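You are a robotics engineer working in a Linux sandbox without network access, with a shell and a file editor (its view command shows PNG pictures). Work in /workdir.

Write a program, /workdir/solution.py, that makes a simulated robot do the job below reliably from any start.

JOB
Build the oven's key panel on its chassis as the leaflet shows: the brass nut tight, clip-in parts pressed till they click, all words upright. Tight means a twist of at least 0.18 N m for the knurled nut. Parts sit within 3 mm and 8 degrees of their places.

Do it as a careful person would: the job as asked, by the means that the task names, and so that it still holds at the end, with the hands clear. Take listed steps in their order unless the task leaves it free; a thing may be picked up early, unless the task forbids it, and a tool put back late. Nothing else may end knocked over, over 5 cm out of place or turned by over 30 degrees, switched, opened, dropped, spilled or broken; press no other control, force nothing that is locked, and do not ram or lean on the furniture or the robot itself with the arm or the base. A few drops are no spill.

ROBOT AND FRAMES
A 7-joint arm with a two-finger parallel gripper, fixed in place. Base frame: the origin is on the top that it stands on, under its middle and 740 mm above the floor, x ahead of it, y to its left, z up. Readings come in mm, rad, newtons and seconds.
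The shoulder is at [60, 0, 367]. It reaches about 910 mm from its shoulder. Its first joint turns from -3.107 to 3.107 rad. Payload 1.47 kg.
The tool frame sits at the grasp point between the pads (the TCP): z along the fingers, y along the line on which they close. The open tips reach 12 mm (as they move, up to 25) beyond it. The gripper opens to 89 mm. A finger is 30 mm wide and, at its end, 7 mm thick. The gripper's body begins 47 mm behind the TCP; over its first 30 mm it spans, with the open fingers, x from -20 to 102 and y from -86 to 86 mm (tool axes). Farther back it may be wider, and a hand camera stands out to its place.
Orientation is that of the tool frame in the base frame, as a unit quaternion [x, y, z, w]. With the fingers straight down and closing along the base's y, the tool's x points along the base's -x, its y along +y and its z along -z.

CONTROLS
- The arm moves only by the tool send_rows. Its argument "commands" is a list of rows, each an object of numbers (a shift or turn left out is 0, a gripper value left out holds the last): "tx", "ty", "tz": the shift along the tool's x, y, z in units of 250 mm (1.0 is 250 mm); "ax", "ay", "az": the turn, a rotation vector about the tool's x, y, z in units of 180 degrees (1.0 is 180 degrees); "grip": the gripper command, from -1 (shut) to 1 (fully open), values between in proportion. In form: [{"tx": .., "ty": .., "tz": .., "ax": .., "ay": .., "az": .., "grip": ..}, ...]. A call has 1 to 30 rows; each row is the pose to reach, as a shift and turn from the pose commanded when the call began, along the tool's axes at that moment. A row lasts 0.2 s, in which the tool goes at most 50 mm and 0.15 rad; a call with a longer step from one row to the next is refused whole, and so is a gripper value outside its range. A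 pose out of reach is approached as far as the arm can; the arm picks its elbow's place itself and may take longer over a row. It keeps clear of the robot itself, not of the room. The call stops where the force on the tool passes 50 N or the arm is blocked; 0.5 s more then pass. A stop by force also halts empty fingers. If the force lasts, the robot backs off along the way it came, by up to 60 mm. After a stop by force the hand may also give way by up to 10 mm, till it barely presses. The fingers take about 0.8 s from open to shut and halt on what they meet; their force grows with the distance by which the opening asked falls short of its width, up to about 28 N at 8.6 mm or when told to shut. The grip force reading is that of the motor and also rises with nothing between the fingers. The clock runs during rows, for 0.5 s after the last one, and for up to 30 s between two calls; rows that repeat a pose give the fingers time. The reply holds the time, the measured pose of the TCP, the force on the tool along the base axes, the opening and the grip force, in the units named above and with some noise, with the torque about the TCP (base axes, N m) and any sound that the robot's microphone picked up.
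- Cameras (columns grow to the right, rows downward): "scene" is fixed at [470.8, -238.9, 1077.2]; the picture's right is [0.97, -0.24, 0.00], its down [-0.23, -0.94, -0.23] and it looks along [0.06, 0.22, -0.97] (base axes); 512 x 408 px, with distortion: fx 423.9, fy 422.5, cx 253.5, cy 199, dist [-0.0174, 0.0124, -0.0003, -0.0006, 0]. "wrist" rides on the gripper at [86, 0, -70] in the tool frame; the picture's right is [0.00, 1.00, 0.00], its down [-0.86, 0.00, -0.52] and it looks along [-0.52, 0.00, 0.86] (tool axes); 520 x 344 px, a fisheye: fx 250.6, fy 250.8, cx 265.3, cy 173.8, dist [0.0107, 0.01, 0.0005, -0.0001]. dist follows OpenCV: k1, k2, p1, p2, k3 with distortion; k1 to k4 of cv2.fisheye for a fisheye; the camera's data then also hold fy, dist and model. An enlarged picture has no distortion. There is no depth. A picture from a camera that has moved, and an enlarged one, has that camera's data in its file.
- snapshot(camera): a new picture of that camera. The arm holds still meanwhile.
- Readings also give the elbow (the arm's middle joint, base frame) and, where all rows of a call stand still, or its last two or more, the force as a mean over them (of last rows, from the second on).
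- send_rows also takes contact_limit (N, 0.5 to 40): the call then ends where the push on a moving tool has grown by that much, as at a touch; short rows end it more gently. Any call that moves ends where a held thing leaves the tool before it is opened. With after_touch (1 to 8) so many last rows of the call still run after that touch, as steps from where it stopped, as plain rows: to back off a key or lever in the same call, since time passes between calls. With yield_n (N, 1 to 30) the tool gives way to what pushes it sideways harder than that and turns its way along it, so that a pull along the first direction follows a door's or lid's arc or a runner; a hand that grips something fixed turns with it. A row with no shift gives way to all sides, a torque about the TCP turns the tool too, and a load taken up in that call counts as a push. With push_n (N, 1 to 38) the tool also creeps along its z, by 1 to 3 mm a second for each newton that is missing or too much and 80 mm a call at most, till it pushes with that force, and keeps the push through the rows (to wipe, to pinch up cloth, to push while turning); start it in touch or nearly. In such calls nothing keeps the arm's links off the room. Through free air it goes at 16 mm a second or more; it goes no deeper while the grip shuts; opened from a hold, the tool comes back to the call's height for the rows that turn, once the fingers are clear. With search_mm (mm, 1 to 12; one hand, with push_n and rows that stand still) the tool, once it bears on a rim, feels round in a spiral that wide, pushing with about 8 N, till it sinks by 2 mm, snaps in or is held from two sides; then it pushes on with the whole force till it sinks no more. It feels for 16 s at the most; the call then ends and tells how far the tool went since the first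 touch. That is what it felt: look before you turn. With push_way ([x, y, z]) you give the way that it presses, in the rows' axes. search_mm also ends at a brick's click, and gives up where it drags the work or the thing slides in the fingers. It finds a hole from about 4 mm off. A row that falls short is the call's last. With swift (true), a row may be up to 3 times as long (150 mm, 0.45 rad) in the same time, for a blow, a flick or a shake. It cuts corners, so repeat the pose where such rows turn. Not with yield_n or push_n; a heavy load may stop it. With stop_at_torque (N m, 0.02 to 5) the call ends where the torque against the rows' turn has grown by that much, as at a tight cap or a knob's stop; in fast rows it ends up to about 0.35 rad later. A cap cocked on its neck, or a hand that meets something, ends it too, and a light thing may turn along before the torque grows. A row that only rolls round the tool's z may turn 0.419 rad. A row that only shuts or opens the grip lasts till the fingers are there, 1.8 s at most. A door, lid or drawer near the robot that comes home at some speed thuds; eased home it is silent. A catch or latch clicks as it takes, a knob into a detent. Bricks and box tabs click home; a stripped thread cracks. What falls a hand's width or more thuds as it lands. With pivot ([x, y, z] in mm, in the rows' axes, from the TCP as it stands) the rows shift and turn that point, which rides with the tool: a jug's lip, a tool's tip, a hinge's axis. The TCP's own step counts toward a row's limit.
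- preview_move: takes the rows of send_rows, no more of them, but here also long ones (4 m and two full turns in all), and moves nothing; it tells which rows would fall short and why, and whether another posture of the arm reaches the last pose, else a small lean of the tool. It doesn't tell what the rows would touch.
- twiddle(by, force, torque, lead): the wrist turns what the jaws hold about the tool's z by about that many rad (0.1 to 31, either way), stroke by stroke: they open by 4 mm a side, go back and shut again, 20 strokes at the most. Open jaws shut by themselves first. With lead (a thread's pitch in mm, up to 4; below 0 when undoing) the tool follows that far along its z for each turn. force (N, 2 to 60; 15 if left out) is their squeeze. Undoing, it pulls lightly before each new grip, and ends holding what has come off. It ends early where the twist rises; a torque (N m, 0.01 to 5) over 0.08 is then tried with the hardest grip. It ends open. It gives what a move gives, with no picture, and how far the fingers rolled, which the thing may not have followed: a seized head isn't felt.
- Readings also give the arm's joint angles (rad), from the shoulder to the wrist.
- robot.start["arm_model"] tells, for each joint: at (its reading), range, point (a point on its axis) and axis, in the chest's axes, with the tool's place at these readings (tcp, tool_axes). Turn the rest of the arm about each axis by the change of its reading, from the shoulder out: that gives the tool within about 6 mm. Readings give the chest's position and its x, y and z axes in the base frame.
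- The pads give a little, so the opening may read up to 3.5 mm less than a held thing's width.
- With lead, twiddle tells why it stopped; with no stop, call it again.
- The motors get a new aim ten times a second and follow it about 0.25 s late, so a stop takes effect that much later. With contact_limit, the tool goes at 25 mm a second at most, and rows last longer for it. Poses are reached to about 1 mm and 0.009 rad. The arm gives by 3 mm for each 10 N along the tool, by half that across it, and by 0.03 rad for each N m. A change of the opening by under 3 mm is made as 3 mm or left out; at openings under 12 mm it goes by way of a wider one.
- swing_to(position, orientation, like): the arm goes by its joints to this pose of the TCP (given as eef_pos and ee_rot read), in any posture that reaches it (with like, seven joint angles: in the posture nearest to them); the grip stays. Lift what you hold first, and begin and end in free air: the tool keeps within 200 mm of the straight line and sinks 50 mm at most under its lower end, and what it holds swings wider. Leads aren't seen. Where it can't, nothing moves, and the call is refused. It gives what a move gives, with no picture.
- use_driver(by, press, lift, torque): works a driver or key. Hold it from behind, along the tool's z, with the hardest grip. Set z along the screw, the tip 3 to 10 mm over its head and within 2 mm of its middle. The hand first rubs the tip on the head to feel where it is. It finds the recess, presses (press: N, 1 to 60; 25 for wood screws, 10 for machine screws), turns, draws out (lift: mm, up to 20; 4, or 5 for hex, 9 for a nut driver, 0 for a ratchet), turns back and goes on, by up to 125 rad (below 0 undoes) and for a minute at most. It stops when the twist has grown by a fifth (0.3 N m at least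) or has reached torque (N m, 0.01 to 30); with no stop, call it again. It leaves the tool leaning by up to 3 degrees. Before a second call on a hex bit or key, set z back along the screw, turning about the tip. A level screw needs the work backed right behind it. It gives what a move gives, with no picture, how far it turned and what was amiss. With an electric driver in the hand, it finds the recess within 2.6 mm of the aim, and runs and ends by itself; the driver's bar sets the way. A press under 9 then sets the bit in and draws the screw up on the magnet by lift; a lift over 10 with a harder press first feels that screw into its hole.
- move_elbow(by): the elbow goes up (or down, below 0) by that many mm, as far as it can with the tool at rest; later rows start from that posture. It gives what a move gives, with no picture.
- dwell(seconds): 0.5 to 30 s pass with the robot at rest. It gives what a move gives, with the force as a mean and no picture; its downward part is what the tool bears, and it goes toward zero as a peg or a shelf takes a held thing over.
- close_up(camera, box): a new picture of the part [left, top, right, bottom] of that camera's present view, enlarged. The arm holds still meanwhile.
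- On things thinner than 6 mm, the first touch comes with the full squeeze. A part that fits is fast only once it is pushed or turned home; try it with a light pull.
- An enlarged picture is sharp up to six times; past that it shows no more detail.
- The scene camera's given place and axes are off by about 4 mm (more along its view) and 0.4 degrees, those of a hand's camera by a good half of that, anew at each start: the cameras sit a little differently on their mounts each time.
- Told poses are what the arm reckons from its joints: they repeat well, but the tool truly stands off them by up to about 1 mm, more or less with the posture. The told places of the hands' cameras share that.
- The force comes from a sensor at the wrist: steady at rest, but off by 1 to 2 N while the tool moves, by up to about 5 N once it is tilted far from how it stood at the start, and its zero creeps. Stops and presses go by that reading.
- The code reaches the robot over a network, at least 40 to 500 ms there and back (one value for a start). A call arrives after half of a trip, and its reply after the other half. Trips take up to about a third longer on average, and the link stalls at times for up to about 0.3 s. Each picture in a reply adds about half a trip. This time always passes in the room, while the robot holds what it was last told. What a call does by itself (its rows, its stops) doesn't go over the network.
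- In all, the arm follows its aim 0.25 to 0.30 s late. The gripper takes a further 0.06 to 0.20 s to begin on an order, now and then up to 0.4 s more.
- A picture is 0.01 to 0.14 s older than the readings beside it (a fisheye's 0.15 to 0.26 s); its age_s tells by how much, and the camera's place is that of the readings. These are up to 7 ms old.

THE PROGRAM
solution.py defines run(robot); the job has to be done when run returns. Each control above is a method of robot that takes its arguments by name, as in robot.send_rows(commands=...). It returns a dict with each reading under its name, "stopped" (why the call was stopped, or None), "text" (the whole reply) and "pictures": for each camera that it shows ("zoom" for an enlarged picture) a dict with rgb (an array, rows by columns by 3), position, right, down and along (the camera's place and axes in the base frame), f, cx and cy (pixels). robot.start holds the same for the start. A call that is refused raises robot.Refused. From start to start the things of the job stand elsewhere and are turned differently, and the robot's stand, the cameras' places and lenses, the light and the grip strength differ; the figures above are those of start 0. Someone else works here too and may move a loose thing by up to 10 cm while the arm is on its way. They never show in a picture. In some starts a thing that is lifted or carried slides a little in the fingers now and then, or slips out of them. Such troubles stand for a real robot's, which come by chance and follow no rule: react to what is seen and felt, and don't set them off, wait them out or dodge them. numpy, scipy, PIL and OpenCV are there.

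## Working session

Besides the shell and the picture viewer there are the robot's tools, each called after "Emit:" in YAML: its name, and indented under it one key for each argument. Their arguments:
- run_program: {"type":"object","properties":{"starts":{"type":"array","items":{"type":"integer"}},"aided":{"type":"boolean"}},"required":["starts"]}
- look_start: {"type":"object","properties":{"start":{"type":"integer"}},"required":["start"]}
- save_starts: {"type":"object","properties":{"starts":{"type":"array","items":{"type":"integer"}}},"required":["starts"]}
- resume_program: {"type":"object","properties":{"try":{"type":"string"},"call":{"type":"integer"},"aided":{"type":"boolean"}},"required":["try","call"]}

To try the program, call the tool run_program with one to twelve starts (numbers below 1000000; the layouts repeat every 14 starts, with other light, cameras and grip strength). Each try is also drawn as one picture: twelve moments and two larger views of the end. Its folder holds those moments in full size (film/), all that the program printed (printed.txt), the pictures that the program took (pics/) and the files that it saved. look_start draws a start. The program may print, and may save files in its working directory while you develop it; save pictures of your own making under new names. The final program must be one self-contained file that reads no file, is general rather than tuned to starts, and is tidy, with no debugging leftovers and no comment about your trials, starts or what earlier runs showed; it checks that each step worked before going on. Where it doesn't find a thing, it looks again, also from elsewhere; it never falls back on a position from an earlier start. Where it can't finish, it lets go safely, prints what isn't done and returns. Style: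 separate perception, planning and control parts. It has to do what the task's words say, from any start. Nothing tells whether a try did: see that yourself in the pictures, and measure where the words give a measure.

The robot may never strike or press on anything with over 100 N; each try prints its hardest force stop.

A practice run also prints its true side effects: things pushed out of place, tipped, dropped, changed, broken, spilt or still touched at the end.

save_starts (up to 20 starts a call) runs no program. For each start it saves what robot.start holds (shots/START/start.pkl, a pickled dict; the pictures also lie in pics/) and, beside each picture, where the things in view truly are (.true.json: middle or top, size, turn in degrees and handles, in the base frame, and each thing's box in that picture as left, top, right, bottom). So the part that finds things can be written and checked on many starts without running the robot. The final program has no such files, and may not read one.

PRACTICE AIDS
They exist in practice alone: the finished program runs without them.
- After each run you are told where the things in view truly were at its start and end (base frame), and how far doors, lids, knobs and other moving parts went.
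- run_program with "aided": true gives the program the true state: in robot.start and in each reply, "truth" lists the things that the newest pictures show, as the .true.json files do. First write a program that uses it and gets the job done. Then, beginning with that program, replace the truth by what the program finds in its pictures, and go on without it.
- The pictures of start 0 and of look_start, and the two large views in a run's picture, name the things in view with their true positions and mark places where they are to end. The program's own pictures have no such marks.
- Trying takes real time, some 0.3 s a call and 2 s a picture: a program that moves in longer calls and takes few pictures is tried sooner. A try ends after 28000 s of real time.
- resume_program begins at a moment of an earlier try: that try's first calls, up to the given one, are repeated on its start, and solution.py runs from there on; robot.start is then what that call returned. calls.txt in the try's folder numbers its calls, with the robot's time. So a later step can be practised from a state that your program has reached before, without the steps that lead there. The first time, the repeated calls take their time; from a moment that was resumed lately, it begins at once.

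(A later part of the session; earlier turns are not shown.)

```bash
cd /workdir && cat src/00* src/10* src/20*
```

```text
"""Builds the microwave oven key panel on its chassis, in the order of the leaflet.

Lengths are in mm, angles in rad unless a name says otherwise, poses are 4x4 matrices.
The file has five parts: geometry, product data, perception, planning and control.
"""
import itertools
import re
from dataclasses import dataclass, field
from functools import cached_property, lru_cache

import cv2
import numpy as np
from scipy import ndimage
from scipy.optimize import least_squares, linear_sum_assignment
from scipy.spatial.transform import Rotation


# =============================================================================
# Geometry
# =============================================================================

UP = np.array([0.0, 0.0, 1.0])


def unit(v):
    v = np.asarray(v, float)
    return v / np.maximum(np.linalg.norm(v, axis=-1, keepdims=True), 1e-12)


def wrap(angle, period=2 * np.pi):
    return (angle + period / 2) % period - period / 2


def pose(position=(0, 0, 0), turn=(0, 0, 0)):
    """Pose from a position and a rotation vector."""
    T = np.eye(4)
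    T[:3, :3] = cv2.Rodrigues(np.array(turn, float))[0]
    T[:3, 3] = position
    return T


def flat_pose(x, y, z=0.0, yaw=0.0):
    return pose((x, y, z), (0, 0, yaw))


def inverse(T):
    out = np.eye(4)
    out[:3, :3] = T[:3, :3].T
    out[:3, 3] = -T[:3, :3].T @ T[:3, 3]
    return out


def apply(T, points):
    return np.asarray(points, float) @ T[:3, :3].T + T[:3, 3]


def shifted(T, by):
    out = T.copy()
    out[:3, 3] += by
    return out


def turn_of(T):
    return Rotation.from_matrix(T[:3, :3]).as_rotvec()


def yaw_of(T):
    return np.arctan2(T[1, 0], T[0, 0])


def heading(yaw):
    return np.array([np.cos(yaw), np.sin(yaw), 0.0])


def turn_between(a, b):
    """The least turn that takes one direction to another."""
    axis = np.cross(a, b)
    return pose(turn=unit(axis if np.linalg.norm(axis) > 1e-9 else (1, 0, 0)) * np.arctan2(np.linalg.norm(axis), np.dot(a, b)))


def angle_between(A, B):
    return np.linalg.norm(turn_of(inverse(A) @ B))


def box_corners(low, high):
    return np.array(list(itertools.product(*zip(low, high))))


def tool_pose(position, yaw, pitch=0.0, roll=0.0):
    """Fingers down with the camera side towards yaw; a positive pitch swings the tips that way."""
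    return flat_pose(*position, yaw) @ pose(turn=(np.pi + roll, 0, 0)) @ pose(turn=(0, pitch, 0))


class Shape:
    """A thing as the camera sees it: short pieces of its edges, round walls, and solids that hide them."""

    def __init__(self):
        self.pieces, self.walls, self.blocks, self.posts = [], [], [], []

    def edge(self, a, b, face1, face2, bevel=0.0, weight=1.0, tone=0, step=4.0):
        """A straight convex edge between two faces; tone is +1 for a light thing on a dark ground."""
        a, b = np.array(a, float), np.array(b, float)
        length = np.linalg.norm(b - a)
        count = max(1, int(round(length / step)))
        for share in (np.arange(count) + 0.5) / count:
            middle = (a + b) / 2 + (b - a) * (share - 0.5) * (1 - min(2.0 / length, 0.4))
            self.pieces.append(np.r_[middle, (b - a) / length, face1, face2, 0.4 * length / count, bevel, weight, tone])
        return self

    def rim(self, size, z, up, at=(0, 0), inward=False, **look):
        """The four edges of a rectangle at height z; up is +1 on a top face, -1 on a bottom face."""
        half, centre = np.array(size) / 2, np.r_[at, z]
        for axis, side in itertools.product((0, 1), (-1, 1)):
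            out, along = np.eye(3)[axis] * side, np.eye(3)[1 - axis] * half[1 - axis]
            middle = centre + out * half[axis]
            self.edge(middle - along, middle + along, UP * up, -out if inward else out, **look)
        return self

    def block(self, size, z0, z1, at=(0, 0)):
        half = np.array(size) / 2
        self.blocks.append(np.r_[np.array(at) - half, z0, np.array(at) + half, z1])
        return self

    def post(self, radius, z0, z1, at=(0, 0)):
        self.posts.append(np.r_[at, radius, z0, z1])
        return self

    def box(self, size, z0, z1, at=(0, 0), solid=True, **look):
        self.rim(size, z1, 1, at, **look).rim(size, z0, -1, at, **look)
        if z1 - z0 > 3.5:
            for sx, sy in itertools.product((-1, 1), (-1, 1)):
                corner = np.array(at) + np.array(size) * (sx, sy) / 2
                self.edge(np.r_[corner, z0], np.r_[corner, z1], (sx, 0, 0), (0, sy, 0), **look)
        return self.block(size, z0, z1, at) if solid else self

    def collar(self, outer, inner, z0, z1, at=(0, 0), **look):
        """A rectangular wall round an opening."""
        self.box(outer, z0, z1, at, solid=False, **look)
        self.rim(inner, z1, 1, at, True, **look).rim(inner, z0, -1, at, True, **look)
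        for axis, side in itertools.product((0, 1), (-1, 1)):
            size, shift = list(outer), np.zeros(2)
            size[axis] = (outer[axis] - inner[axis]) / 2
            shift[axis] = side * (outer[axis] + inner[axis]) / 4
            self.block(size, z0, z1, np.array(at) + shift)
        return self

    def circle(self, radius, z, face1, face2, at=(0, 0), bevel=0.0, weight=1.0, tone=0, count=24):
        """A round edge between two faces whose normals are given as (outward, upward)."""
        for angle in np.arange(count) * 2 * np.pi / count:
            out = heading(angle)
            faces = [unit(out * face[0] + UP * face[1]) for face in (face1, face2)]
            self.pieces.append(np.r_[np.r_[at, z] + out * radius, np.cross(UP, out), faces[0], faces[1],
                                     min(2.4 / count, 0.1) * radius, bevel, weight, tone])
        return self

    def turned(self, profile, at=(0, 0), **look):
        """A turned body; its profile of (radius, z) runs from the underside over the outside to the top."""
        profile = np.array(profile, float)
        steps = np.diff(profile, axis=0)
        faces = unit(np.c_[steps[:, 1], -steps[:, 0]])
        for (radius, z), face1, face2 in zip(profile[1:-1], faces[:-1], faces[1:]):
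            if face1[0] * face2[1] - face1[1] * face2[0] > 0.05:
                self.circle(radius, z, face1, face2, at, **look)
        for (r0, z0), (r1, z1) in zip(profile[:-1], profile[1:]):
            if abs(r1 - r0) < 1e-6 and z1 - z0 > 2:
                self.post(r0, z0, z1, at)
                self.walls.append(np.r_[at, r0, z0, z1, look.get("weight", 1.0), look.get("tone", 0)])
        return self

    def add(self, other, at):
        """Take in another shape, shifted to a place."""
        x, y, z = at
        self.pieces += [np.r_[piece[:3] + at, piece[3:]] for piece in other.pieces]
        self.walls += [wall + (x, y, 0, z, z, 0, 0) for wall in other.walls]
        self.blocks += [block + (x, y, z, x, y, z) for block in other.blocks]
        self.posts += [post + (x, y, 0, z, z) for post in other.posts]
        return self

    @cached_property
    def boxes(self):
        """The lowest and the highest corner of the box round each solid."""
        return np.reshape(self.blocks + [(x - r, y - r, z0, x + r, y + r, z1) for x, y, r, z0, z1 in self.posts], (-1, 2, 3))

    @cached_property
    def bounds(self):
        return self.boxes[:, 0].min(0), self.boxes[:, 1].max(0)

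    def gap(self, points):
        """The distance of each point from the nearest solid; below zero inside one."""
        outside = [np.maximum(block[:3] - points, points - block[3:]) for block in self.blocks]
        outside += [np.c_[np.hypot(*(points[:, :2] - (x, y)).T) - radius, np.maximum(z0 - points[:, 2], points[:, 2] - z1)]
                    for x, y, radius, z0, z1 in self.posts]
        return np.min([np.linalg.norm(np.maximum(out, 0), axis=1) + np.minimum(out.max(1), 0) for out in outside], axis=0)

    def skin(self, step):
        """Points all over the faces of the blocks."""
        points = []
        for block in self.blocks:
            lines = [np.linspace(low, high, int((high - low) / step) + 2) for low, high in zip(block[:3], block[3:])]
            filled = np.stack(np.meshgrid(*lines), -1).reshape(-1, 3)
            points.append(filled[((filled == block[:3]) | (filled == block[3:])).any(1)])
        return np.concatenate(points)

    def hides(self, points, eye, margin=-0.15):
        """Which points a solid, grown by margin, hides from the eye."""
        ray = eye - points
        ray = np.where(np.abs(ray) < 1e-9, 1e-9, ray)

        def crosses(blocks):
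            t0 = (blocks[None, :, :3] - margin - points[:, None]) / ray[:, None]
            t1 = (blocks[None, :, 3:] + margin - points[:, None]) / ray[:, None]
            enter, leave = np.minimum(t0, t1).max(2), np.maximum(t0, t1).min(2)
            return ((enter < leave) & (leave > 0) & (enter < 1)).any(1)

        hidden = np.zeros(len(points), bool)
        if not (self.blocks or self.posts) or not crosses(np.concatenate(self.bounds)[None]).any():
            return hidden
        if self.blocks:
            hidden |= crosses(np.array(self.blocks))
        for x, y, radius, z0, z1 in self.posts:
            t0, t1 = (z0 - margin - points[:, 2]) / ray[:, 2], (z1 + margin - points[:, 2]) / ray[:, 2]
            first, last = np.maximum(np.minimum(t0, t1), 0), np.minimum(np.maximum(t0, t1), 1)
            offset = points[:, :2] - (x, y)
            nearest = np.clip(-(offset * ray[:, :2]).sum(1) / (ray[:, :2] ** 2).sum(1), first, last)
            hidden |= (first < last) & (np.linalg.norm(offset + ray[:, :2] * nearest[:, None], axis=1) < radius + margin)
        return hidden

    def seen_from(self, eye, cull=True):
        """The edge pieces as seen from the eye (in the shape's frame); hidden ones get no weight or are left out."""
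        rows = list(self.pieces)
        for x, y, radius, z0, z1, weight, tone in self.walls:
            towards = np.arctan2(eye[1] - y, eye[0] - x)
            spread = np.arccos(min(radius / max(np.hypot(eye[0] - x, eye[1] - y), 1e-6), 1.0))
            count = max(1, int(round((z1 - z0) / 3)))
            for side, k in itertools.product((-1, 1), range(count)):
                out = heading(towards + side * spread)
                along = np.cross(UP, out)
                rows.append(np.r_[np.r_[x, y, z0 + (z1 - z0) * (k + 0.5) / count] + out * radius, UP, unit(out + along),
                                  unit(out - along), 0.4 * (z1 - z0) / count, 0.0, weight * (spread > 0.9), tone])
        rows = np.array(rows)
        points, tangent, face1, face2 = (rows[:, k:k + 3] for k in (0, 3, 6, 9))
        half, bevel, weight, tone = rows[:, 12:].T
        view = unit(eye - points)
        facing = np.c_[(face1 * view).sum(1), (face2 * view).sum(1)]
        outline = facing.min(1) < 0.0
        out = unit(np.cross(tangent, view))
        out *= np.where(((face1 + face2) * out).sum(1) < 0, -1.0, 1.0)[:, None]
        weight = weight * np.where(outline, 1.0, np.where(facing.min(1) < 0.15, 0.5, 0.3))
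        weight = weight * (facing.max(1) > 0.15) * (np.abs((tangent * view).sum(1)) < 0.93)
        weight = weight * ~self.hides(points, eye)
        points = points + bevel[:, None] * (np.where(outline[:, None], out, unit(face1 + face2)) - face1 - face2)
        edges = Edges(points, tangent * half[:, None], out, weight, tone * outline, outline)
        return edges.pick(weight > 0) if cull else edges


@dataclass
class Edges:
    points: np.ndarray
    span: np.ndarray
    out: np.ndarray
    weight: np.ndarray
    tone: np.ndarray
    outline: np.ndarray

    def pick(self, which):
        return Edges(*(values[which] for values in vars(self).values()))



# =============================================================================
# Product data: the parts, the chassis and the leaflet's steps
# =============================================================================
# A part's frame has its origin in the middle of its underside and x the way its words read.
# The chassis' frame has its origin in the middle of the plate's top and y towards the display.

PLATE_HEIGHT, WOOD_SIZE = 24.0, (139.5, 278.5)
THREAD_PITCH, NUT_TORQUE = 1.0, 0.25    # mm, and N m with a margin over the 0.18 asked for
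DISPLAY_Y, KEYS_Y, WELLS_Y, OPEN_Y = 101.7, 33.67, -81.34, -114.37
BEEPER_AT, SHAFT_AT = (-34.0, -14.36), (0.0, -40.35)
KEY_PITCH = (26.0, 14.5)
UP_FACE = (0, 1)
KEY_PLACES = [(i * KEY_PITCH[0], j * KEY_PITCH[1]) for j in (1, -1) for i in (-1, 0, 1)]


@dataclass(eq=False)
class Body:
    """What parts of one build have in common."""
    size: tuple
    shape: Shape
    entry: float         # how far above home it can first meet something
    guided: float        # how far above home it is safely within its guides
    tips: float          # height of the finger tips over its underside while it is fitted
    round: bool = False
    deck: float = None   # height of the face that has its outline, if that is not its top
    prod: tuple = None   # height and heading of the shut finger tips where they press on it
    coiled: bool = False

    def __post_init__(self):
        self.deck = self.deck or self.size[2]
        self.prod = self.prod or (self.size[2], -np.pi / 2)
        self.centre = UP * self.size[2] / 2
        self.solid = Shape().post(self.size[0] / 2, 0, self.size[2]) if self.round else self.shape

    def outline(self, grow=0.0, z=0.0, step=3.0):
        """Points round the body's footprint."""
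        a, b = self.size[0] / 2 + grow, self.size[1] / 2 + grow
        if self.round:
            angles = np.linspace(0, 2 * np.pi, int(2 * np.pi * a / step) + 4, endpoint=False)
            return np.c_[a * np.cos(angles), a * np.sin(angles), 0 * angles + z]
        xs, ys = np.linspace(-a, a, int(2 * a / step) + 2), np.linspace(-b, b, int(2 * b / step) + 2)
        return np.array([(x, y, z) for x in xs for y in (-b, b)] + [(x, y, z) for x in (-a, a) for y in ys[1:-1]])

    def corners(self, grow=0.0):
        a, b = self.size[0] / 2 + grow, self.size[1] / 2 + grow
        return box_corners((-a, -b, 0), (a, b, self.size[2]))

    def rolled(self, turn):
        """A turn about the body's centre."""
        return pose(self.centre, turn) @ pose(-self.centre)


@dataclass(eq=False)
class Part:
    name: str
    body: Body
    colour: tuple              # red, green and blue, with the table's grey as one
    seat: tuple                # its origin on the chassis when it is home
    mark: np.ndarray = None    # what is printed on its top
    worded: bool = False
    joint: str = "clip"        # or "thread", or "rest" for a part that only lies on its place
    turn: float = 0.0          # heading of the hand on the chassis while a round part is fitted


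MARK_SCALE = 4    # pixels of a mark to the mm


def stroke_mark(size, strokes, width, light=True):
    """A printed sign, drawn from strokes; rows run with y."""
    fine = 8 * MARK_SCALE
    image = np.zeros((size[1] * fine, size[0] * fine), np.uint8)
    lines = [np.round((np.array(stroke) + np.array(size) / 2) * fine).astype(np.int32) for stroke in strokes]
    cv2.polylines(image, lines, False, 255, int(width * fine))
    return cv2.resize(image, None, fx=1 / 8, fy=1 / 8, interpolation=cv2.INTER_AREA) * np.float32(1 if light else -1)


LETTERS = {
    "S": [[(1, .8), (.75, 1), (.25, 1), (0, .78), (.2, .56), (.8, .44), (1, .22), (.75, 0), (.25, 0), (0, .2)]],
    "T": [[(0, 1), (1, 1)], [(.5, 1), (.5, 0)]],
    "O": [[(0, .3), (0, .7), (.28, 1), (.72, 1), (1, .7), (1, .3), (.72, 0), (.28, 0), (0, .3)]],
    "P": [[(0, 0), (0, 1), (.75, 1), (1, .8), (1, .6), (.75, .4), (0, .4)]],
    "A": [[(0, 0), (.5, 1), (1, 0)], [(.15, .3), (.85, .3)]],
    "R": [[(0, 0), (0, 1), (.7, 1), (.92, .82), (.92, .62), (.7, .45), (0, .45)], [(.55, .45), (1, 0)]],
    "E": [[(1, 0), (0, 0), (0, 1), (1, 1)], [(0, .5), (.9, .5)]],
    "N": [[(0, 0), (0, 1), (1, 0), (1, 1)]],
}


def word_mark(word, spans, height):
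    width = 0.19 * height
    strokes = [(left + width / 2, (width - height) / 2) + np.array(stroke) * (right - left - width, height - width)
               for letter, (left, right) in zip(word, spans) for stroke in LETTERS[letter]]
    return stroke_mark((int(spans[-1][1]) * 2 + 2, 10), strokes, width)


def cap_marks():
    """The signs on the six small caps, in the order of the key card."""
    around, along = np.linspace(0, 2 * np.pi, 25), np.linspace(-5.7, 5.7, 25)
    circle = np.c_[np.cos(around), np.sin(around)]
    signs = [([[4.2 * circle[k], -4.2 * circle[k]] for k in (2, 6, 10)], True),
             ([np.c_[along, y - 0.7 * np.sin(along * 1.15)] for y in (-2.8, 0, 2.8)], True),
             ([[(-2.7, 4.2), (2.7, 4.2), (-2.7, -4.2), (2.7, -4.2), (-2.7, 4.2)]], False),
             ([[(-3.5, 0), (3.5, 0)]], False),
             ([radius * circle for radius in (4.4, 1.8, 1.0, 0.3)], True),
             ([[(-3.5, 0), (3.5, 0)], [(0, -3.5), (0, 3.5)]], True)]
    return [stroke_mark((15, 10), strokes, 1.1, light) for strokes, light in signs]


def washer_shape(radius, bore, height, chamfer):
    shape = Shape().turned([(bore + 1, 0), (radius - chamfer, 0), (radius, chamfer), (radius, height - chamfer),
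                            (radius - chamfer, height), (bore + 1, height), (bore, height - 1), (bore, 1), (bore + 1, 0)])
    shape.posts.pop()
    return shape


def peg_shape(radius, height, foot, head, **look):
    return Shape().turned([(0, 0), (radius - foot, 0), (radius, foot), (radius, height - head),
                           (radius - head, height), (0, height)], **look)


def spring_shape():
    shape = Shape().turned([(0, 0), (5.4, 0), (5.4, 13.5), (0, 13.5)], count=16)
    return shape.circle(4.2, 13.5, UP_FACE, (-1, 0), count=16)


def key_shape(size):
    return Shape().box(size[:2], 0, size[2], bevel=0.5)


def display_board_shape():
    shape = Shape().box((66, 28), 6.9, 8.5, bevel=0.3)
    return shape.box((49.5, 18.8), 8.5, 16.4, bevel=0.3).box((50, 18), 0, 6.9, bevel=0.3)


def switch_board_shape():
    shape = Shape().box((72, 47), 6.9, 8.5, bevel=0.3).box((40, 18), 0, 6.9, bevel=0.3)
    for at in KEY_PLACES:
        shape.rim((10, 10), 12, 1, at, bevel=0.4, step=5).block((10, 10), 8.5, 12, at)
    return shape


def frame_shape():
    shape = Shape().box((88, 58), 0, 18, bevel=0.5).rim((82, 52), 0, -1, inward=True)
    for at in KEY_PLACES:
        shape.rim((20.8, 14.8), 18, 1, at, inward=True, bevel=0.3, step=5)
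    return shape


def cover_shape():
    shape = Shape().box((84, 44), 0, 20, bevel=0.4).rim((78, 38), 0, -1, inward=True)
    return shape.rim((56.5, 24.4), 20, 1, inward=True, weight=2.0)


def chassis_shape():
    shape = Shape().box((95, 264), -11, 0.4, bevel=1.0, step=9, weight=0.3).block(WOOD_SIZE, -PLATE_HEIGHT, -11)
    shape.collar((56.7, 24.7), (50.5, 18.5), 0.6, 5.8, (0, DISPLAY_Y), tone=1, bevel=0.75)
    shape.collar((46.7, 24.7), (40.5, 18.5), 0.6, 5.8, (0, KEYS_Y), tone=1, bevel=0.75)
    for side in (-1, 1):
        for x, y, length in ((37.2, DISPLAY_Y, 37.2), (39.2, KEYS_Y, 51.2), (23.2, OPEN_Y, 19.3)):
            shape.box((3, length), 0.6, 5.8, (side * x, y), tone=1, bevel=1.06)
        for y in (-90, 90):
            shape.block((22, 25), -11, 2, (side * 58.6, y))
        shape.collar((38.65, 22.65), (32.5, 16.55), 0.6, 6.9, (side * 25, WELLS_Y), bevel=0.75)
        shape.turned([(0, 0.4), (3.05, 0.4), (3.05, 9.7), (1.85, 10.9), (0, 10.9)], (side * 12.5, OPEN_Y), tone=1, count=12)
    shape.turned([(7.22, 0.6), (9.45, 0.6), (10.35, 1.5), (10.35, 4), (9.45, 4.9), (8.12, 4.9), (7.22, 4), (7.22, 1.8), (8, 0.6)],
                 BEEPER_AT, tone=1)
    shape.turned([(0, 0.4), (5, 0.4), (5, 18), (3.4, 19.6), (3, 19.6), (3, 27.2), (1.8, 28.4), (0, 28.4)], SHAFT_AT,
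                 count=16, weight=0.5)
    return shape


def leaflet_shape():
    """A leaning sheet's frame has its origin in the middle of its foot and y up the sheet."""
    shape = Shape().rim((421, 298), 0, 1, (0, 149), step=12).block((421, 298), -100, 0, (0, 149))
    for x, y0 in ((-202, 8), (-101, 95), (1, 8), (103, 95), (204, 8)):
        shape.edge((x, y0, 0), (x, 270, 0), UP, (1, 0, 0), step=15, weight=0.5)
    return shape.rim((34, 67), 0, 1, (104, 46), step=6)


def card_shape():
    shape = Shape().rim((201, 201), 0, 1, (0, 100), step=12).block((201, 201), -100, 0, (0, 100))
    return shape.rim((178, 160), 0, 1, (0, 88), step=10).rim((164, 76), 0, 1, (0, 99), step=10, weight=0.5)


CHASSIS = chassis_shape()
SHEET_LEAN = pose(turn=(np.radians(60), 0, 0))
# Each sheet's shape, and where it may stand: a middle in the chassis' frame, a distance and an angle.
SHEETS = [(leaflet_shape(), (0, 230), 110, 16), (card_shape(), (380, 230), 170, 50)]
ROBOT_STAND = Shape().block((400, 346), 68, 102, (-59, 43)).block((320, 230), 0, 70, (-50, 10)).post(72, 100, 440, (60, 0))


def leaflet_steps():
    """The parts in the order in which the leaflet has them fitted."""
    gold, green, slate = (1.05, 0.78, 0.24), (0.30, 0.68, 0.38), (0.46, 0.50, 0.58)
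    beeper = Body((14, 14, 13), peg_shape(7, 13.3, 0.8, 0.6).circle(1.4, 13.3, UP_FACE, UP_FACE, count=8, weight=3),
                  5, 3.3, 6.5, round=True)
    switch_board = Body((72, 47, 12), switch_board_shape(), 6, 4.3, 2.5, deck=8.5, prod=(8.5, 0.0))
    display_board = Body((66, 28, 16.4), display_board_shape(), 6, 4.3, 2.5, deck=8.5)
    ring = Body((46, 46, 7.6), washer_shape(23.1, 5.35, 7.6, 0.85), 23, 1.5, 1.8, round=True)
    spring = Body((11, 11, 14), spring_shape(), 11, 1.5, 7, round=True, coiled=True)
    nut = Body((25.5, 25.5, 9), washer_shape(12.65, 5.26, 9.2, 0.8), 16, 8.5, 2.0, round=True)
    frame = Body((88, 58, 18), frame_shape(), 12, 4.3, 6)
    cover = Body((84, 44, 20), cover_shape(), 14, 4.3, 9)
    cap = Body((20, 14, 16), key_shape((20, 14, 16)), 6, 4.9, 10)
    key = Body((32, 16, 17), key_shape((32, 16, 17)), 7, 5.4, 9.5)
    bar = Body((56, 26, 18), key_shape((56, 26, 18)), 14, 4.3, 9)
    knob = Body((36, 36, 21), peg_shape(18.1, 21.3, 0.8, 0.1).circle(15, 0, (0, -1), (-1, 0), weight=2), 19, 6.3, 8, round=True)
    caps = {"blue": (0.38, 0.70, 1.08), "orange": (1.33, 0.74, 0.27), "yellow": (1.36, 1.16, 0.33),
            "white": (1.33, 1.33, 1.28), "purple": (0.78, 0.52, 0.93), "black": (0.27, 0.27, 0.27)}
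    hole = stroke_mark((8, 8), [[(0, -0.05), (0, 0.05)]], 2.8, light=False)
    colon = stroke_mark((4, 14), [[(0, y - 0.1), (0, y + 0.1)] for y in (1.2, -4.45)], 2.0)
    start = word_mark("START", [(-12.5, -8), (-7.6, -3.1), (-3.2, 1.8), (2.6, 7.4), (7.8, 12.3)], 5.4)
    stop = word_mark("STOP", [(-12.4, -7), (-6.4, -1), (-0.7, 5.8), (6.7, 12)], 6.4)
    opens = word_mark("OPEN", [(-14.8, -7.4), (-6.1, -0.1), (1.1, 7.1), (8.3, 14.7)], 7.4)
    return [
        Part("beeper", beeper, gold, (*BEEPER_AT, 0), hole),
        Part("switch board", switch_board, green, (0, KEYS_Y, 0)),
        Part("display board", display_board, green, (0, DISPLAY_Y, 0), colon, worded=True),
        Part("scale ring", ring, (1.3, 1.3, 1.3), (*SHAFT_AT, 0), joint="rest", turn=np.radians(-75)),
        Part("left spring", spring, (0.7, 0.7, 0.7), (-12.5, OPEN_Y, 0), joint="rest"),
        Part("right spring", spring, (0.7, 0.7, 0.7), (12.5, OPEN_Y, 0), joint="rest"),
        Part("knurled nut", nut, gold, (*SHAFT_AT, 7.6), joint="thread"),
        Part("key frame", frame, slate, (0, KEYS_Y, 0)),
        Part("display cover", cover, slate, (0, DISPLAY_Y, 0)),
        *[Part(f"{name} cap", cap, colour, (x, KEYS_Y + y, 12), mark)
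          for (name, colour), (x, y), mark in zip(caps.items(), KEY_PLACES, cap_marks())],
        Part("START key", key, (0.36, 0.88, 0.45), (25, WELLS_Y, 0), start, worded=True),
        Part("STOP key", key, (1.12, 0.33, 0.30), (-25, WELLS_Y, 0), stop, worded=True),
        Part("OPEN key", bar, slate, (0, OPEN_Y, 0), opens, worded=True),
        Part("timer knob", knob, (0.3, 0.3, 0.3), (*SHAFT_AT, 8.7)),
    ]


# The hand, in the tool frame.

FULL_OPENING = 89.0
RELEASE = 4.5    # how much the jaws open to let a fitted part go


def tip_reach(opening):
    """How far the finger tips stand beyond the TCP; the fingers swing on links as they shut."""
    return np.sqrt(55.0 ** 2 - (opening / 2 - 9.0) ** 2) - 30.0


def finger_shape(opening):
    shape, tip = Shape(), tip_reach(opening)
    for side, (width, thickness, back, front) in itertools.product((-1, 1), ((30, 7, 38, 0), (18, 13, 38, 10))):
        shape.block((width, thickness), tip - back, tip - front, (0, side * (opening + thickness) / 2))
    return shape


def palm_shape(opening):
    """The fingers' links, the gripper's body and the camera on its stalk."""
    shape, tip = Shape(), tip_reach(opening)
    for side, (thickness, back, front) in itertools.product((-1, 1), ((22, 50, 38), (35, 62, 50))):
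        shape.block((34, thickness), tip - back, tip - front, (0, side * (opening + thickness) / 2))
    shape.block((34, 106 + 0.76 * opening), -95, tip - 62).block((40, 112), -77, -47).block((60, 116), -105, -77)
    shape.block((76, 116), -200, -105).block((38, 48), -138, -85, (-39, 0))
    return shape.block((40, 30), -98, -57, (90, 0)).block((50, 14), -130, -85, (55, 0))
```

```bash
cd /workdir && cat src/30* src/32* src/34*
```

```text
# =============================================================================
# Perception: pictures and the fitting of shapes to them
# =============================================================================

def grain_of(image, blur):
    """Where an image has edges and how they run: (cos, sin) of twice the normal's angle, spread by blur."""
    dx, dy = (cv2.Sobel(image, cv2.CV_32F, order, 1 - order, scale=0.125) for order in (1, 0))
    grain = np.dstack([(dx * dx - dy * dy).sum(2), 2 * (dx * dy).sum(2)])
    power = np.linalg.norm(grain, axis=2, keepdims=True)
    grain *= np.sqrt(power) / (power + 0.01) / (np.sqrt(power) + 0.25)
    return cv2.GaussianBlur(grain, (0, 0), blur) * max(1.0, 0.6 * blur)


class View:
    """A picture with its camera's pose in the base frame, and the fingers that are in it as (shape, pose) pairs."""

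    def __init__(self, picture, correction=np.eye(4), hand=()):
        self.rgb = np.asarray(picture["rgb"], np.float32)
        self.told = np.eye(4)
        self.told[:3, :3] = Rotation.from_matrix(np.c_[picture["right"], picture["down"], picture["along"]]).as_matrix()
        self.told[:3, 3] = picture["position"]
        self.pose = self.told @ correction
        self.focal = np.array([picture["f"], picture.get("fy", picture["f"])], float)
        self.centre = np.array([picture["cx"], picture["cy"]], float)
        self.model, self.dist = picture.get("model"), picture.get("dist")
        self.size = np.array(self.rgb.shape[1::-1])
        self.shade = np.sqrt(self.rgb + 12.0)
        self.hand, self.grain_cache = list(hand), {}

    def grain(self, blur):
        if blur not in self.grain_cache:
            self.grain_cache[blur] = grain_of(cv2.GaussianBlur(self.shade, (0, 0), 0.8), blur)
        return self.grain_cache[blur]

    def pixels(self, points):
        """Pixels of points given in the camera's frame."""
        xy, depth = points[..., :2], points[..., 2:]
        if self.model == "fisheye":
            radius = np.maximum(np.linalg.norm(xy, axis=-1, keepdims=True), 1e-9)
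            angle = np.arctan2(radius, depth)
            xy = xy / radius * angle * (1 + sum(k * angle ** (2 * i + 2) for i, k in enumerate(self.dist)))
        else:
            xy = xy / np.maximum(depth, 1e-3)
            if self.model == "radial":
                square = np.minimum((xy ** 2).sum(-1, keepdims=True), 1.0)
                xy = xy * (1 + self.dist[0] * square + self.dist[1] * square ** 2)
        return xy * self.focal + self.centre

    def project(self, points):
        return self.pixels(apply(inverse(self.pose), points))

    def pixels_per_mm(self, point):
        return self.focal[0] / max(apply(inverse(self.pose), point)[2], 1.0)

    def shows(self, pixels, border=4):
        return ((pixels > border) & (pixels < self.size - 1 - border)).all(-1)

    def sample(self, pixels, image=None):
        image = self.rgb if image is None else image
        grid = np.asarray(pixels, np.float32).reshape(-1, pixels.shape[-2], 2)
        values = cv2.remap(image, grid, None, cv2.INTER_LINEAR, borderMode=cv2.BORDER_REPLICATE)
        return values.reshape(pixels.shape[:-1] + image.shape[2:])

    def flat(self, plane, xs, ys, image=None):
        """The picture as it falls on the plane z = 0 of a pose, with a row for each y, and where it has pixels."""
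        x, y = np.meshgrid(xs, ys)
        pixels = self.project(apply(plane, np.dstack([x, y, 0 * x])))
        return self.sample(pixels, image), self.shows(pixels, 1)

    def edge_pixels(self, edges, in_camera):
        """Middles, half spans and outward normals of edge pieces in the picture."""
        middle = self.pixels(apply(in_camera, edges.points))
        span = self.pixels(apply(in_camera, edges.points + edges.span)) - middle
        normal = unit(span[:, ::-1] * (1, -1))
        outward = self.pixels(apply(in_camera, edges.points + 0.3 * edges.out)) - middle
        return middle, span, normal * np.where((normal * outward).sum(1) < 0, -1.0, 1.0)[:, None]


class Matches:
    """For each edge piece, the few steps in colour that the picture shows across it."""

    def __init__(self, view, edges, in_camera, reach):
        self.view, self.edges = view, edges
        self.middle, span, self.normal = view.edge_pixels(edges, in_camera)
        across = np.arange(-np.ceil(reach) - 3, np.ceil(reach) + 3.1, 0.5)
        grid = (self.middle[:, None, None] + np.linspace(-1, 1, 7)[None, :, None, None] * span[:, None, None]
                + across[None, None, :, None] * self.normal[:, None, None])
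        slope = ndimage.gaussian_filter1d(view.sample(grid, view.shade).mean(1), 1.8, axis=1, order=1) * 2
        strength = np.linalg.norm(slope, axis=2)
        strength *= slope.sum(2) * edges.tone[:, None] <= 0
        before, here, after = strength[:, :-2], strength[:, 1:-1], strength[:, 2:]
        peak = (here > before) & (here >= after) & (np.abs(across[1:-1]) <= reach)
        place = across[1:-1] + 0.25 * (after - before) / np.maximum(2 * here - before - after, 1e-6)
        best = np.argsort(-here * peak, axis=1)[:, :3]
        self.offset = np.take_along_axis(place, best, 1)
        self.strength = np.take_along_axis(here * peak, best, 1)

    def misses(self, in_camera, points=None):
        """How far each piece lies from where it was sought, along its normal, in pixels."""
        points = self.edges.points if points is None else points
        return ((self.view.pixels(apply(in_camera, points)) - self.middle) * self.normal).sum(1)


@dataclass
class Fit:
    pose: np.ndarray
    score: float     # share of the edges in sight that the picture bears out
    seen: float      # share of the edges facing the camera that are in sight


def edges_in_sight(shape, T, view, covers=(), margin=1.0):
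    """The edges of a shape at pose T that the view shows, and their share; covers are (shape, pose) pairs."""
    edges = shape.seen_from(apply(inverse(T), view.pose[:3, 3]))
    points = apply(T, edges.points)
    keep = view.shows(view.project(points))
    for cover, place in [*covers, *view.hand]:
        back = inverse(place)
        keep &= ~cover.hides(apply(back, points), apply(back, view.pose[:3, 3]), margin)
    return edges.pick(keep), edges.weight[keep].sum() / max(edges.weight.sum(), 1e-9)


def solve_edges(sights, place, slack, rounds):
    """Gauss-Newton on values that place(values, index) turns into a shape's pose in each camera.

    sights(values) gives (view, edges) pairs, slack is the prior's deviation for each value, and
    rounds lists (reach, spread) in pixels. Returns the values and the share of edges that agree.
    """
    slack = np.array(slack, float)
    values, score = np.zeros(len(slack)), 0.0
    for reach, spread in rounds:
        found = [(index, Matches(view, edges, place(values, index), reach))
                 for index, (view, edges) in enumerate(sights(values)) if len(edges.points) > 5]
        if not found:
            return values, 0.0
        misses = lambda v: np.concatenate([matches.misses(place(v, index)) for index, matches in found])
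        start = misses(values)
        slopes = np.stack([(misses(values + step) - start) * 1e3 for step in np.diag(slack) * 1e-3], 1)
        offset = np.concatenate([matches.offset for _, matches in found])
        strength = np.concatenate([matches.strength for _, matches in found])
        weight = np.concatenate([matches.edges.weight for _, matches in found])
        clear = strength ** 2 / (strength ** 2 + 0.15 ** 2)
        change, rows = np.zeros(len(slack)), np.arange(len(start))
        for _ in range(6):
            close = 1 / (1 + ((offset - (start + slopes @ change)[:, None]) / spread) ** 2) ** 2
            best = np.argmax(np.sqrt(strength) * clear * close, axis=1)
            trust = weight * (clear * close)[rows, best]
            normal = slopes.T @ (slopes * trust[:, None]) + np.eye(len(slack))
            change = np.linalg.solve(normal, slopes.T @ (trust * (offset[rows, best] - start)) - values / slack)
        values, score = values + change * slack, trust.sum() / weight.sum()
    return values, score


def refine(shape, views, guess, slack, covers=(), rounds=((8, 4), (5, 2), (3, 1.5))):
    """Fit a shape's pose; slack is how far it may shift along and turn about its own axes."""
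    at = lambda values: guess @ pose(values[:3], values[3:])
    cameras = [inverse(view.pose) for view in views]
    values, score = solve_edges(lambda v: [(view, edges_in_sight(shape, at(v), view, covers)[0]) for view in views],
                                lambda v, index: cameras[index] @ at(v), slack, rounds)
    return Fit(at(values), score, max(edges_in_sight(shape, at(values), view, covers)[1] for view in views))


def agreements(shape, view, guess, shifts, blur, covers=()):
    """How well a shape's edges lie along the picture's, for each shift of a guessed pose; blur is in pixels."""
    camera = inverse(view.pose)
    edges, _ = edges_in_sight(shape, guess, view, covers)
    if len(edges.points) < 6:
        return np.zeros(len(shifts))
    edges = edges.pick(np.unique(np.linspace(0, len(edges.points) - 1, 90).astype(int)))
    x, y = view.edge_pixels(edges, camera @ guess)[2].T
    pixels = view.pixels(np.float32(apply(camera @ guess, edges.points)) + np.float32(shifts @ camera[:3, :3].T)[:, None])
    grain = view.sample(pixels, view.grain(blur))
    return np.maximum(grain[..., 0] * (x * x - y * y) + grain[..., 1] * 2 * x * y, 0) @ edges.weight / edges.weight.sum()


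def search(shape, view, guesses, shifts, blur, covers=(), count=1):
    """The best few of the guessed poses, each tried at all the shifts (base frame)."""
    scores = np.array([agreements(shape, view, guess, shifts, blur, covers) for guess in guesses])
    best = []
    while len(best) < count and (not best or scores.max() > 0):
        i, j = np.unravel_index(np.argmax(scores), scores.shape)
        best.append(shifted(guesses[i], shifts[j]))
        scores[:, np.linalg.norm(shifts - shifts[j], axis=1) < 4] = 0
    return best


def grid(reach, step, axes=((1, 0, 0), (0, 1, 0))):
    """Shifts that fill a disc in the plane of two axes."""
    line = np.arange(-np.floor(reach / step), np.floor(reach / step) + 1) * step
    flat = np.array(list(itertools.product(line, line)))
    return flat[np.linalg.norm(flat, axis=1) <= reach] @ np.array(axes, float)


def calibrate(shape, views, guess):
    """Where the hand camera truly sits and where the chassis is, from views taken at several headings."""
    slack = [3, 3, 3, 0.006, 0.006, 0.006, 10, 10, 0.02, 0.002, 0.002, 0.05] + [0.2, 0.2, 0.2] * len(views)
    mount = lambda v: pose(v[:3], v[3:6])
    at = lambda v: guess @ pose(v[6:9], v[9:12])
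    camera = lambda v, index: shifted(views[index].told @ mount(v), v[12 + 3 * index:15 + 3 * index])

    def sights(values):
        for index, view in enumerate(views):
            view.pose = camera(values, index)
            yield view, edges_in_sight(shape, at(values), view)[0]

    values, score = solve_edges(sights, lambda v, index: inverse(camera(v, index)) @ at(v), slack,
                                ((22, 14), (16, 8), (10, 4), (5, 2), (3, 1.5)))
    return mount(values), Fit(at(values), score, 1.0)


ON_TABLE = (4, 4, 0.5, 0.002, 0.002, 0.08)


def find_chassis(shape, view):
    """The chassis in a wide view, found by its dark plate between two strips of wood."""
    xs, ys = np.arange(250, 800, 3.0), np.arange(-520, 480, 3.0)
    flat, shown = view.flat(flat_pose(0, 0, 13), xs, ys)
    warmth = (flat[..., 0] - flat[..., 2]) / (flat.sum(2) + 60) * shown
    x, y = np.meshgrid(*[np.arange(-53, 54) * 3.0] * 2)
    best = []
    for yaw in np.radians(np.arange(-90, 90, 5)):
        across, along = np.abs(x * np.cos(yaw) + y * np.sin(yaw)), np.abs(y * np.cos(yaw) - x * np.sin(yaw))
        strips = (across > 50) & (across < 69) & (along < 138)
        others = (across < 85) & (along < 152) & ~strips
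        match = cv2.filter2D(warmth, -1, strips / strips.sum() - others / others.sum())
        row, column = np.unravel_index(np.argmax(match), match.shape)
        best.append((match[row, column], xs[column], ys[row], yaw))
    _, x, y, yaw = max(best)
    fits = []
    for flip in (0, np.pi):
        guesses = [flat_pose(x, y, PLATE_HEIGHT, yaw + flip + turn) for turn in np.radians(np.arange(-6, 7, 1.5))]
        for guess in search(shape, view, guesses, grid(80, 2.0), 1.0, count=4):
            fits.append(refine(shape, [view], guess, ON_TABLE, rounds=((3, 2), (2, 1))))
    best = max(fits, key=lambda fit: fit.score * fit.seen)
    return Fit(flat_pose(*best.pose[:2, 3], PLATE_HEIGHT, yaw_of(best.pose)), best.score, best.seen)


def find_sheet(sheet, view, chassis, covers):
    """The leaflet or the key card, which lean back on the table behind the chassis."""
    shape, middle, reach, angle = sheet
    x, y, _ = apply(chassis, (*middle, 0))
    turns = yaw_of(chassis) + np.radians(np.arange(-angle, angle + 1, 3))
    rough = search(shape, view, [flat_pose(x, y, 0, turn) @ SHEET_LEAN for turn in turns], grid(reach, 6), 2.5, covers, 6)
    fits = []
    for guess in rough:
        guesses = [flat_pose(*guess[:3, 3], yaw_of(guess) + turn) @ SHEET_LEAN for turn in np.radians(np.arange(-3, 4))]
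        guess = search(shape, view, guesses, grid(10, 2), 1.0, covers)[0]
        fits.append(refine(shape, [view], guess, (3, 2, 2, 0.02, 0.02, 0.01), covers, ((3, 2), (2, 1.5))))
    return max(fits, key=lambda fit: fit.score * min(2 * fit.seen, 1))


def silhouette(view, shape, place, grow=0.0):
    """The pixels that a shape's solids cover."""
    mask = np.zeros(view.rgb.shape[:2], np.uint8)
    camera = inverse(view.pose) @ place
    for low, high in shape.boxes:
        points = apply(camera, list(itertools.product(*np.linspace(low - grow, high + grow, 7).T)))
        points = points[points[:, 2] > 0.2 * np.linalg.norm(points, axis=1)]
        if len(points) > 2:
            cv2.fillConvexPoly(mask, cv2.convexHull(view.pixels(points).astype(np.int32)), 1)
    return mask


def table_colour(view, chassis):
    """The table's colour beside the chassis."""
    flat, shown = view.flat(chassis @ pose((0, 0, -PLATE_HEIGHT)), np.arange(85, 300, 3.0), np.arange(-130, 130, 3.0))
    return np.median(flat[shown], axis=0)


def table_edge(view, chassis):
    """Where the table ends in front of the chassis, as a y of the chassis' frame."""
    ys = np.arange(-420.0, -145.0)
    flat, shown = view.flat(chassis @ pose((0, 0, -PLATE_HEIGHT)), np.arange(-100, 200, 4.0), ys, view.shade)
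    steps = np.linalg.norm(ndimage.gaussian_filter1d(flat, 2.0, axis=0, order=1), axis=2) * shown
    return ys[np.argmax(np.median(steps, axis=1))]


def colour_misses(part, colours, table, steps):
    """How far colours are from a part's own, given that light and glare vary."""
    seen, best = colours / table, np.inf
    glare = np.linspace(0, 2, steps).reshape((-1,) + (1,) * seen.ndim)
    for gain in np.geomspace(0.35, 2.6, steps):
        miss = np.minimum(np.hypot(gain * np.array(part.colour), glare), 250 / table) - seen
        miss = 2.5 * np.linalg.norm(miss, axis=-1) / (seen.mean(-1) + 0.5) + 0.18 * glare[..., 0]
        best = np.minimum(best, miss.min(0) + 0.25 * np.log(gain) ** 2)
    return best


def surface_miss(part, view, place, table):
    """How unlike the part the picture is where it is posed: in colour, and for a spring in the glint of its coils."""
    pixels = view.project(apply(place, part.body.outline(-1.9, part.body.deck - 0.5, 1.5)))
    pixels = pixels[view.shows(pixels)]
    if len(pixels) < 6:
        return 0.5
    miss = 0.6 * max(float(colour_misses(part, np.median(view.sample(pixels), axis=0), table, 32)) - 0.12, 0)
    if part.body.coiled:
        scale, grey = view.pixels_per_mm(place[:3, 3]), view.shade.mean(2)
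        detail = cv2.GaussianBlur(grey, (0, 0), max(0.25 * scale, 0.7)) - cv2.GaussianBlur(grey, (0, 0), 0.8 * scale)
        inside = np.concatenate([part.body.outline(grow, z) for grow in (-3.5, -2, -0.7) for z in (4.5, 9, 13)])
        miss += 0.3 * (0.7 - min(np.percentile(np.abs(view.sample(view.project(apply(place, inside)), detail)), 30) / 0.12, 1))
    return miss


def mark_match(part, view, place):
    """How well a part's print matches the picture as it is posed, and turned by half a turn."""
    rows, columns = part.mark.shape
    xs, ys = ((np.arange(count + 8) - (count + 7) / 2) / MARK_SCALE for count in (columns, rows))
    flat = view.flat(place @ pose((0, 0, part.body.size[2])), xs, ys)[0].mean(2)
    flat -= cv2.GaussianBlur(flat, (0, 0), 3 * MARK_SCALE)
    mark = cv2.GaussianBlur(part.mark, (0, 0), 0.3 * MARK_SCALE)
    mark -= cv2.GaussianBlur(mark, (0, 0), 3 * MARK_SCALE)
    contrast = flat[6:-6, 6:-6].std()
    return [cv2.matchTemplate(np.ascontiguousarray(image), mark, cv2.TM_CCOEFF_NORMED).max() * contrast / np.hypot(contrast, 2.0)
            for image in (flat, flat[::-1, ::-1])]


@dataclass
class Sighting:
    part: Part
    pose: np.ndarray
    quality: float    # about 0.7 for a good sight of the right part, under 0.35 for a wrong one
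    legible: bool     # its print, if it has one, was read

    @property
    def sure(self):
        return self.legible and self.quality > 0.45


def judge(part, view, fit, table):
    """Whether a fitted shape is this part, with its pose turned the way its print reads."""
    quality = fit.score * min(1.0, fit.seen / 0.8) - surface_miss(part, view, fit.pose, table)
    if part.mark is None:
        return Sighting(part, fit.pose, quality, True)
    upright, turned = mark_match(part, view, fit.pose)
    legible = max(upright, turned) > 0.58 and (abs(upright - turned) > 0.15 or not part.worded)
    place = fit.pose @ flat_pose(0, 0, 0, np.pi) if legible and part.worded and turned > upright else fit.pose
    return Sighting(part, place, quality + 0.3 * (min(max(upright, turned), 0.7) - 0.6), legible)


def disc(radius):
    return cv2.getStructuringElement(cv2.MORPH_ELLIPSE, (2 * radius + 1,) * 2)


def things_on_table(view, xs, ys, table, covers):
    """A map of what differs from the table, less the known things."""
    plane = flat_pose(0, 0, 8)
    known = sum(silhouette(view, shape, place, 1.0) for shape, place in covers + view.hand).astype(np.float32)
    flat, shown = view.flat(plane, xs, ys, cv2.GaussianBlur(view.rgb, (0, 0), 1.0))
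    known = (view.flat(plane, xs, ys, known)[0] > 0) | ~shown
    sharp = np.linalg.norm(view.flat(plane, xs, ys, view.grain(0.5))[0], axis=2)
    light = (flat / table).mean(2)
    tint = np.linalg.norm(flat / table - light[..., None], axis=2) / (light + 0.1)
    bare = (tint < 0.12) & (light > 0.55) & (sharp < 0.25)
    things = cv2.morphologyEx((~bare & ~known).astype(np.uint8), cv2.MORPH_CLOSE, disc(2))
    holes, _ = ndimage.label(things == 0)
    things[np.bincount(holes.ravel())[holes] < 2000] = 1
    return cv2.morphologyEx(things * ~known, cv2.MORPH_OPEN, disc(2))


def find_parts(view, parts, scene, covers, region):
    """All that the view shows of these parts, standing on the table within a region (x0, y0, x1, y1)."""
    xs, ys, table = np.arange(region[0], region[2], 1.0), np.arange(region[1], region[3], 1.0), scene.table
    things = things_on_table(view, xs, ys, table, covers)
    on_table = scene.from_edge(np.dstack([*np.meshgrid(xs, ys), np.zeros(things.shape)])) > 6
    sightings = []
    for body in sorted({part.body for part in parts}, key=lambda body: -body.size[0] * body.size[1]):
        room = (cv2.distanceTransform(things, cv2.DIST_L2, 5) > 0.3 * body.size[1]) & on_table
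        labels, count = ndimage.label(room)
        step = 1 if body.size[0] < 15 else 2
        turns = [0.0] if body.round else np.arange(0, np.pi, min(5.0 / body.size[0], 0.2))
        for label in range(1, count + 1):
            rows, columns = np.nonzero(labels[::step, ::step] == label)
            if not 0 < len(rows) < 8000:
                continue
            spots = np.c_[xs[::step][columns], ys[::step][rows], 0 * rows]
            middle = spots.mean(0)
            guesses = [flat_pose(*middle, turn) for turn in turns]
            for guess in search(body.shape, view, guesses, spots - middle, step, covers, 2 + len(rows) * step ** 2 // 500):
                fit = refine(body.shape, [view], guess, ON_TABLE, covers, ((4, 2), (3, 1.5), (2, 1)))
                seen = [judge(part, view, fit, table) for part in parts if part.body is body]
                sightings += [sighting for sighting in seen if sighting.quality > 0.25]
                if max(sighting.quality for sighting in seen) > (0.52 if body.size[0] > 30 else 0.65):
                    outline = apply(fit.pose, body.outline(-1.0))[:, :2] - region[:2]
                    cv2.fillConvexPoly(things, cv2.convexHull(outline.astype(np.int32)), 0)
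    return sightings


def overlap(body, place, other, its_place):
    """Whether two standing bodies claim the same piece of table."""
    def reaches_into(a, A, b, B):
        local = apply(inverse(B) @ A, np.r_[a.outline(-3.0), [(0, 0, 0)]])[:, :2]
        half = np.array(b.size[:2]) / 2
        return (np.linalg.norm(local, axis=1) < half[0] if b.round else (np.abs(local) < half).all(1)).any()
    return reaches_into(body, place, other, its_place) or reaches_into(other, its_place, body, place)


def assign(sightings):
    """One sighting for each part, the surest first; a small thing inside a large one is part of that."""
    rank = lambda sighting: sighting.quality + 0.1 * np.log(sighting.part.body.size[0] / 20) + 0.1 * sighting.legible
    chosen = {}
    for new in sorted(sightings, key=rank, reverse=True):
        if new.part not in chosen and not any(overlap(new.part.body, new.pose, old.part.body, old.pose) for old in chosen.values()):
            chosen[new.part] = new
    return chosen
```

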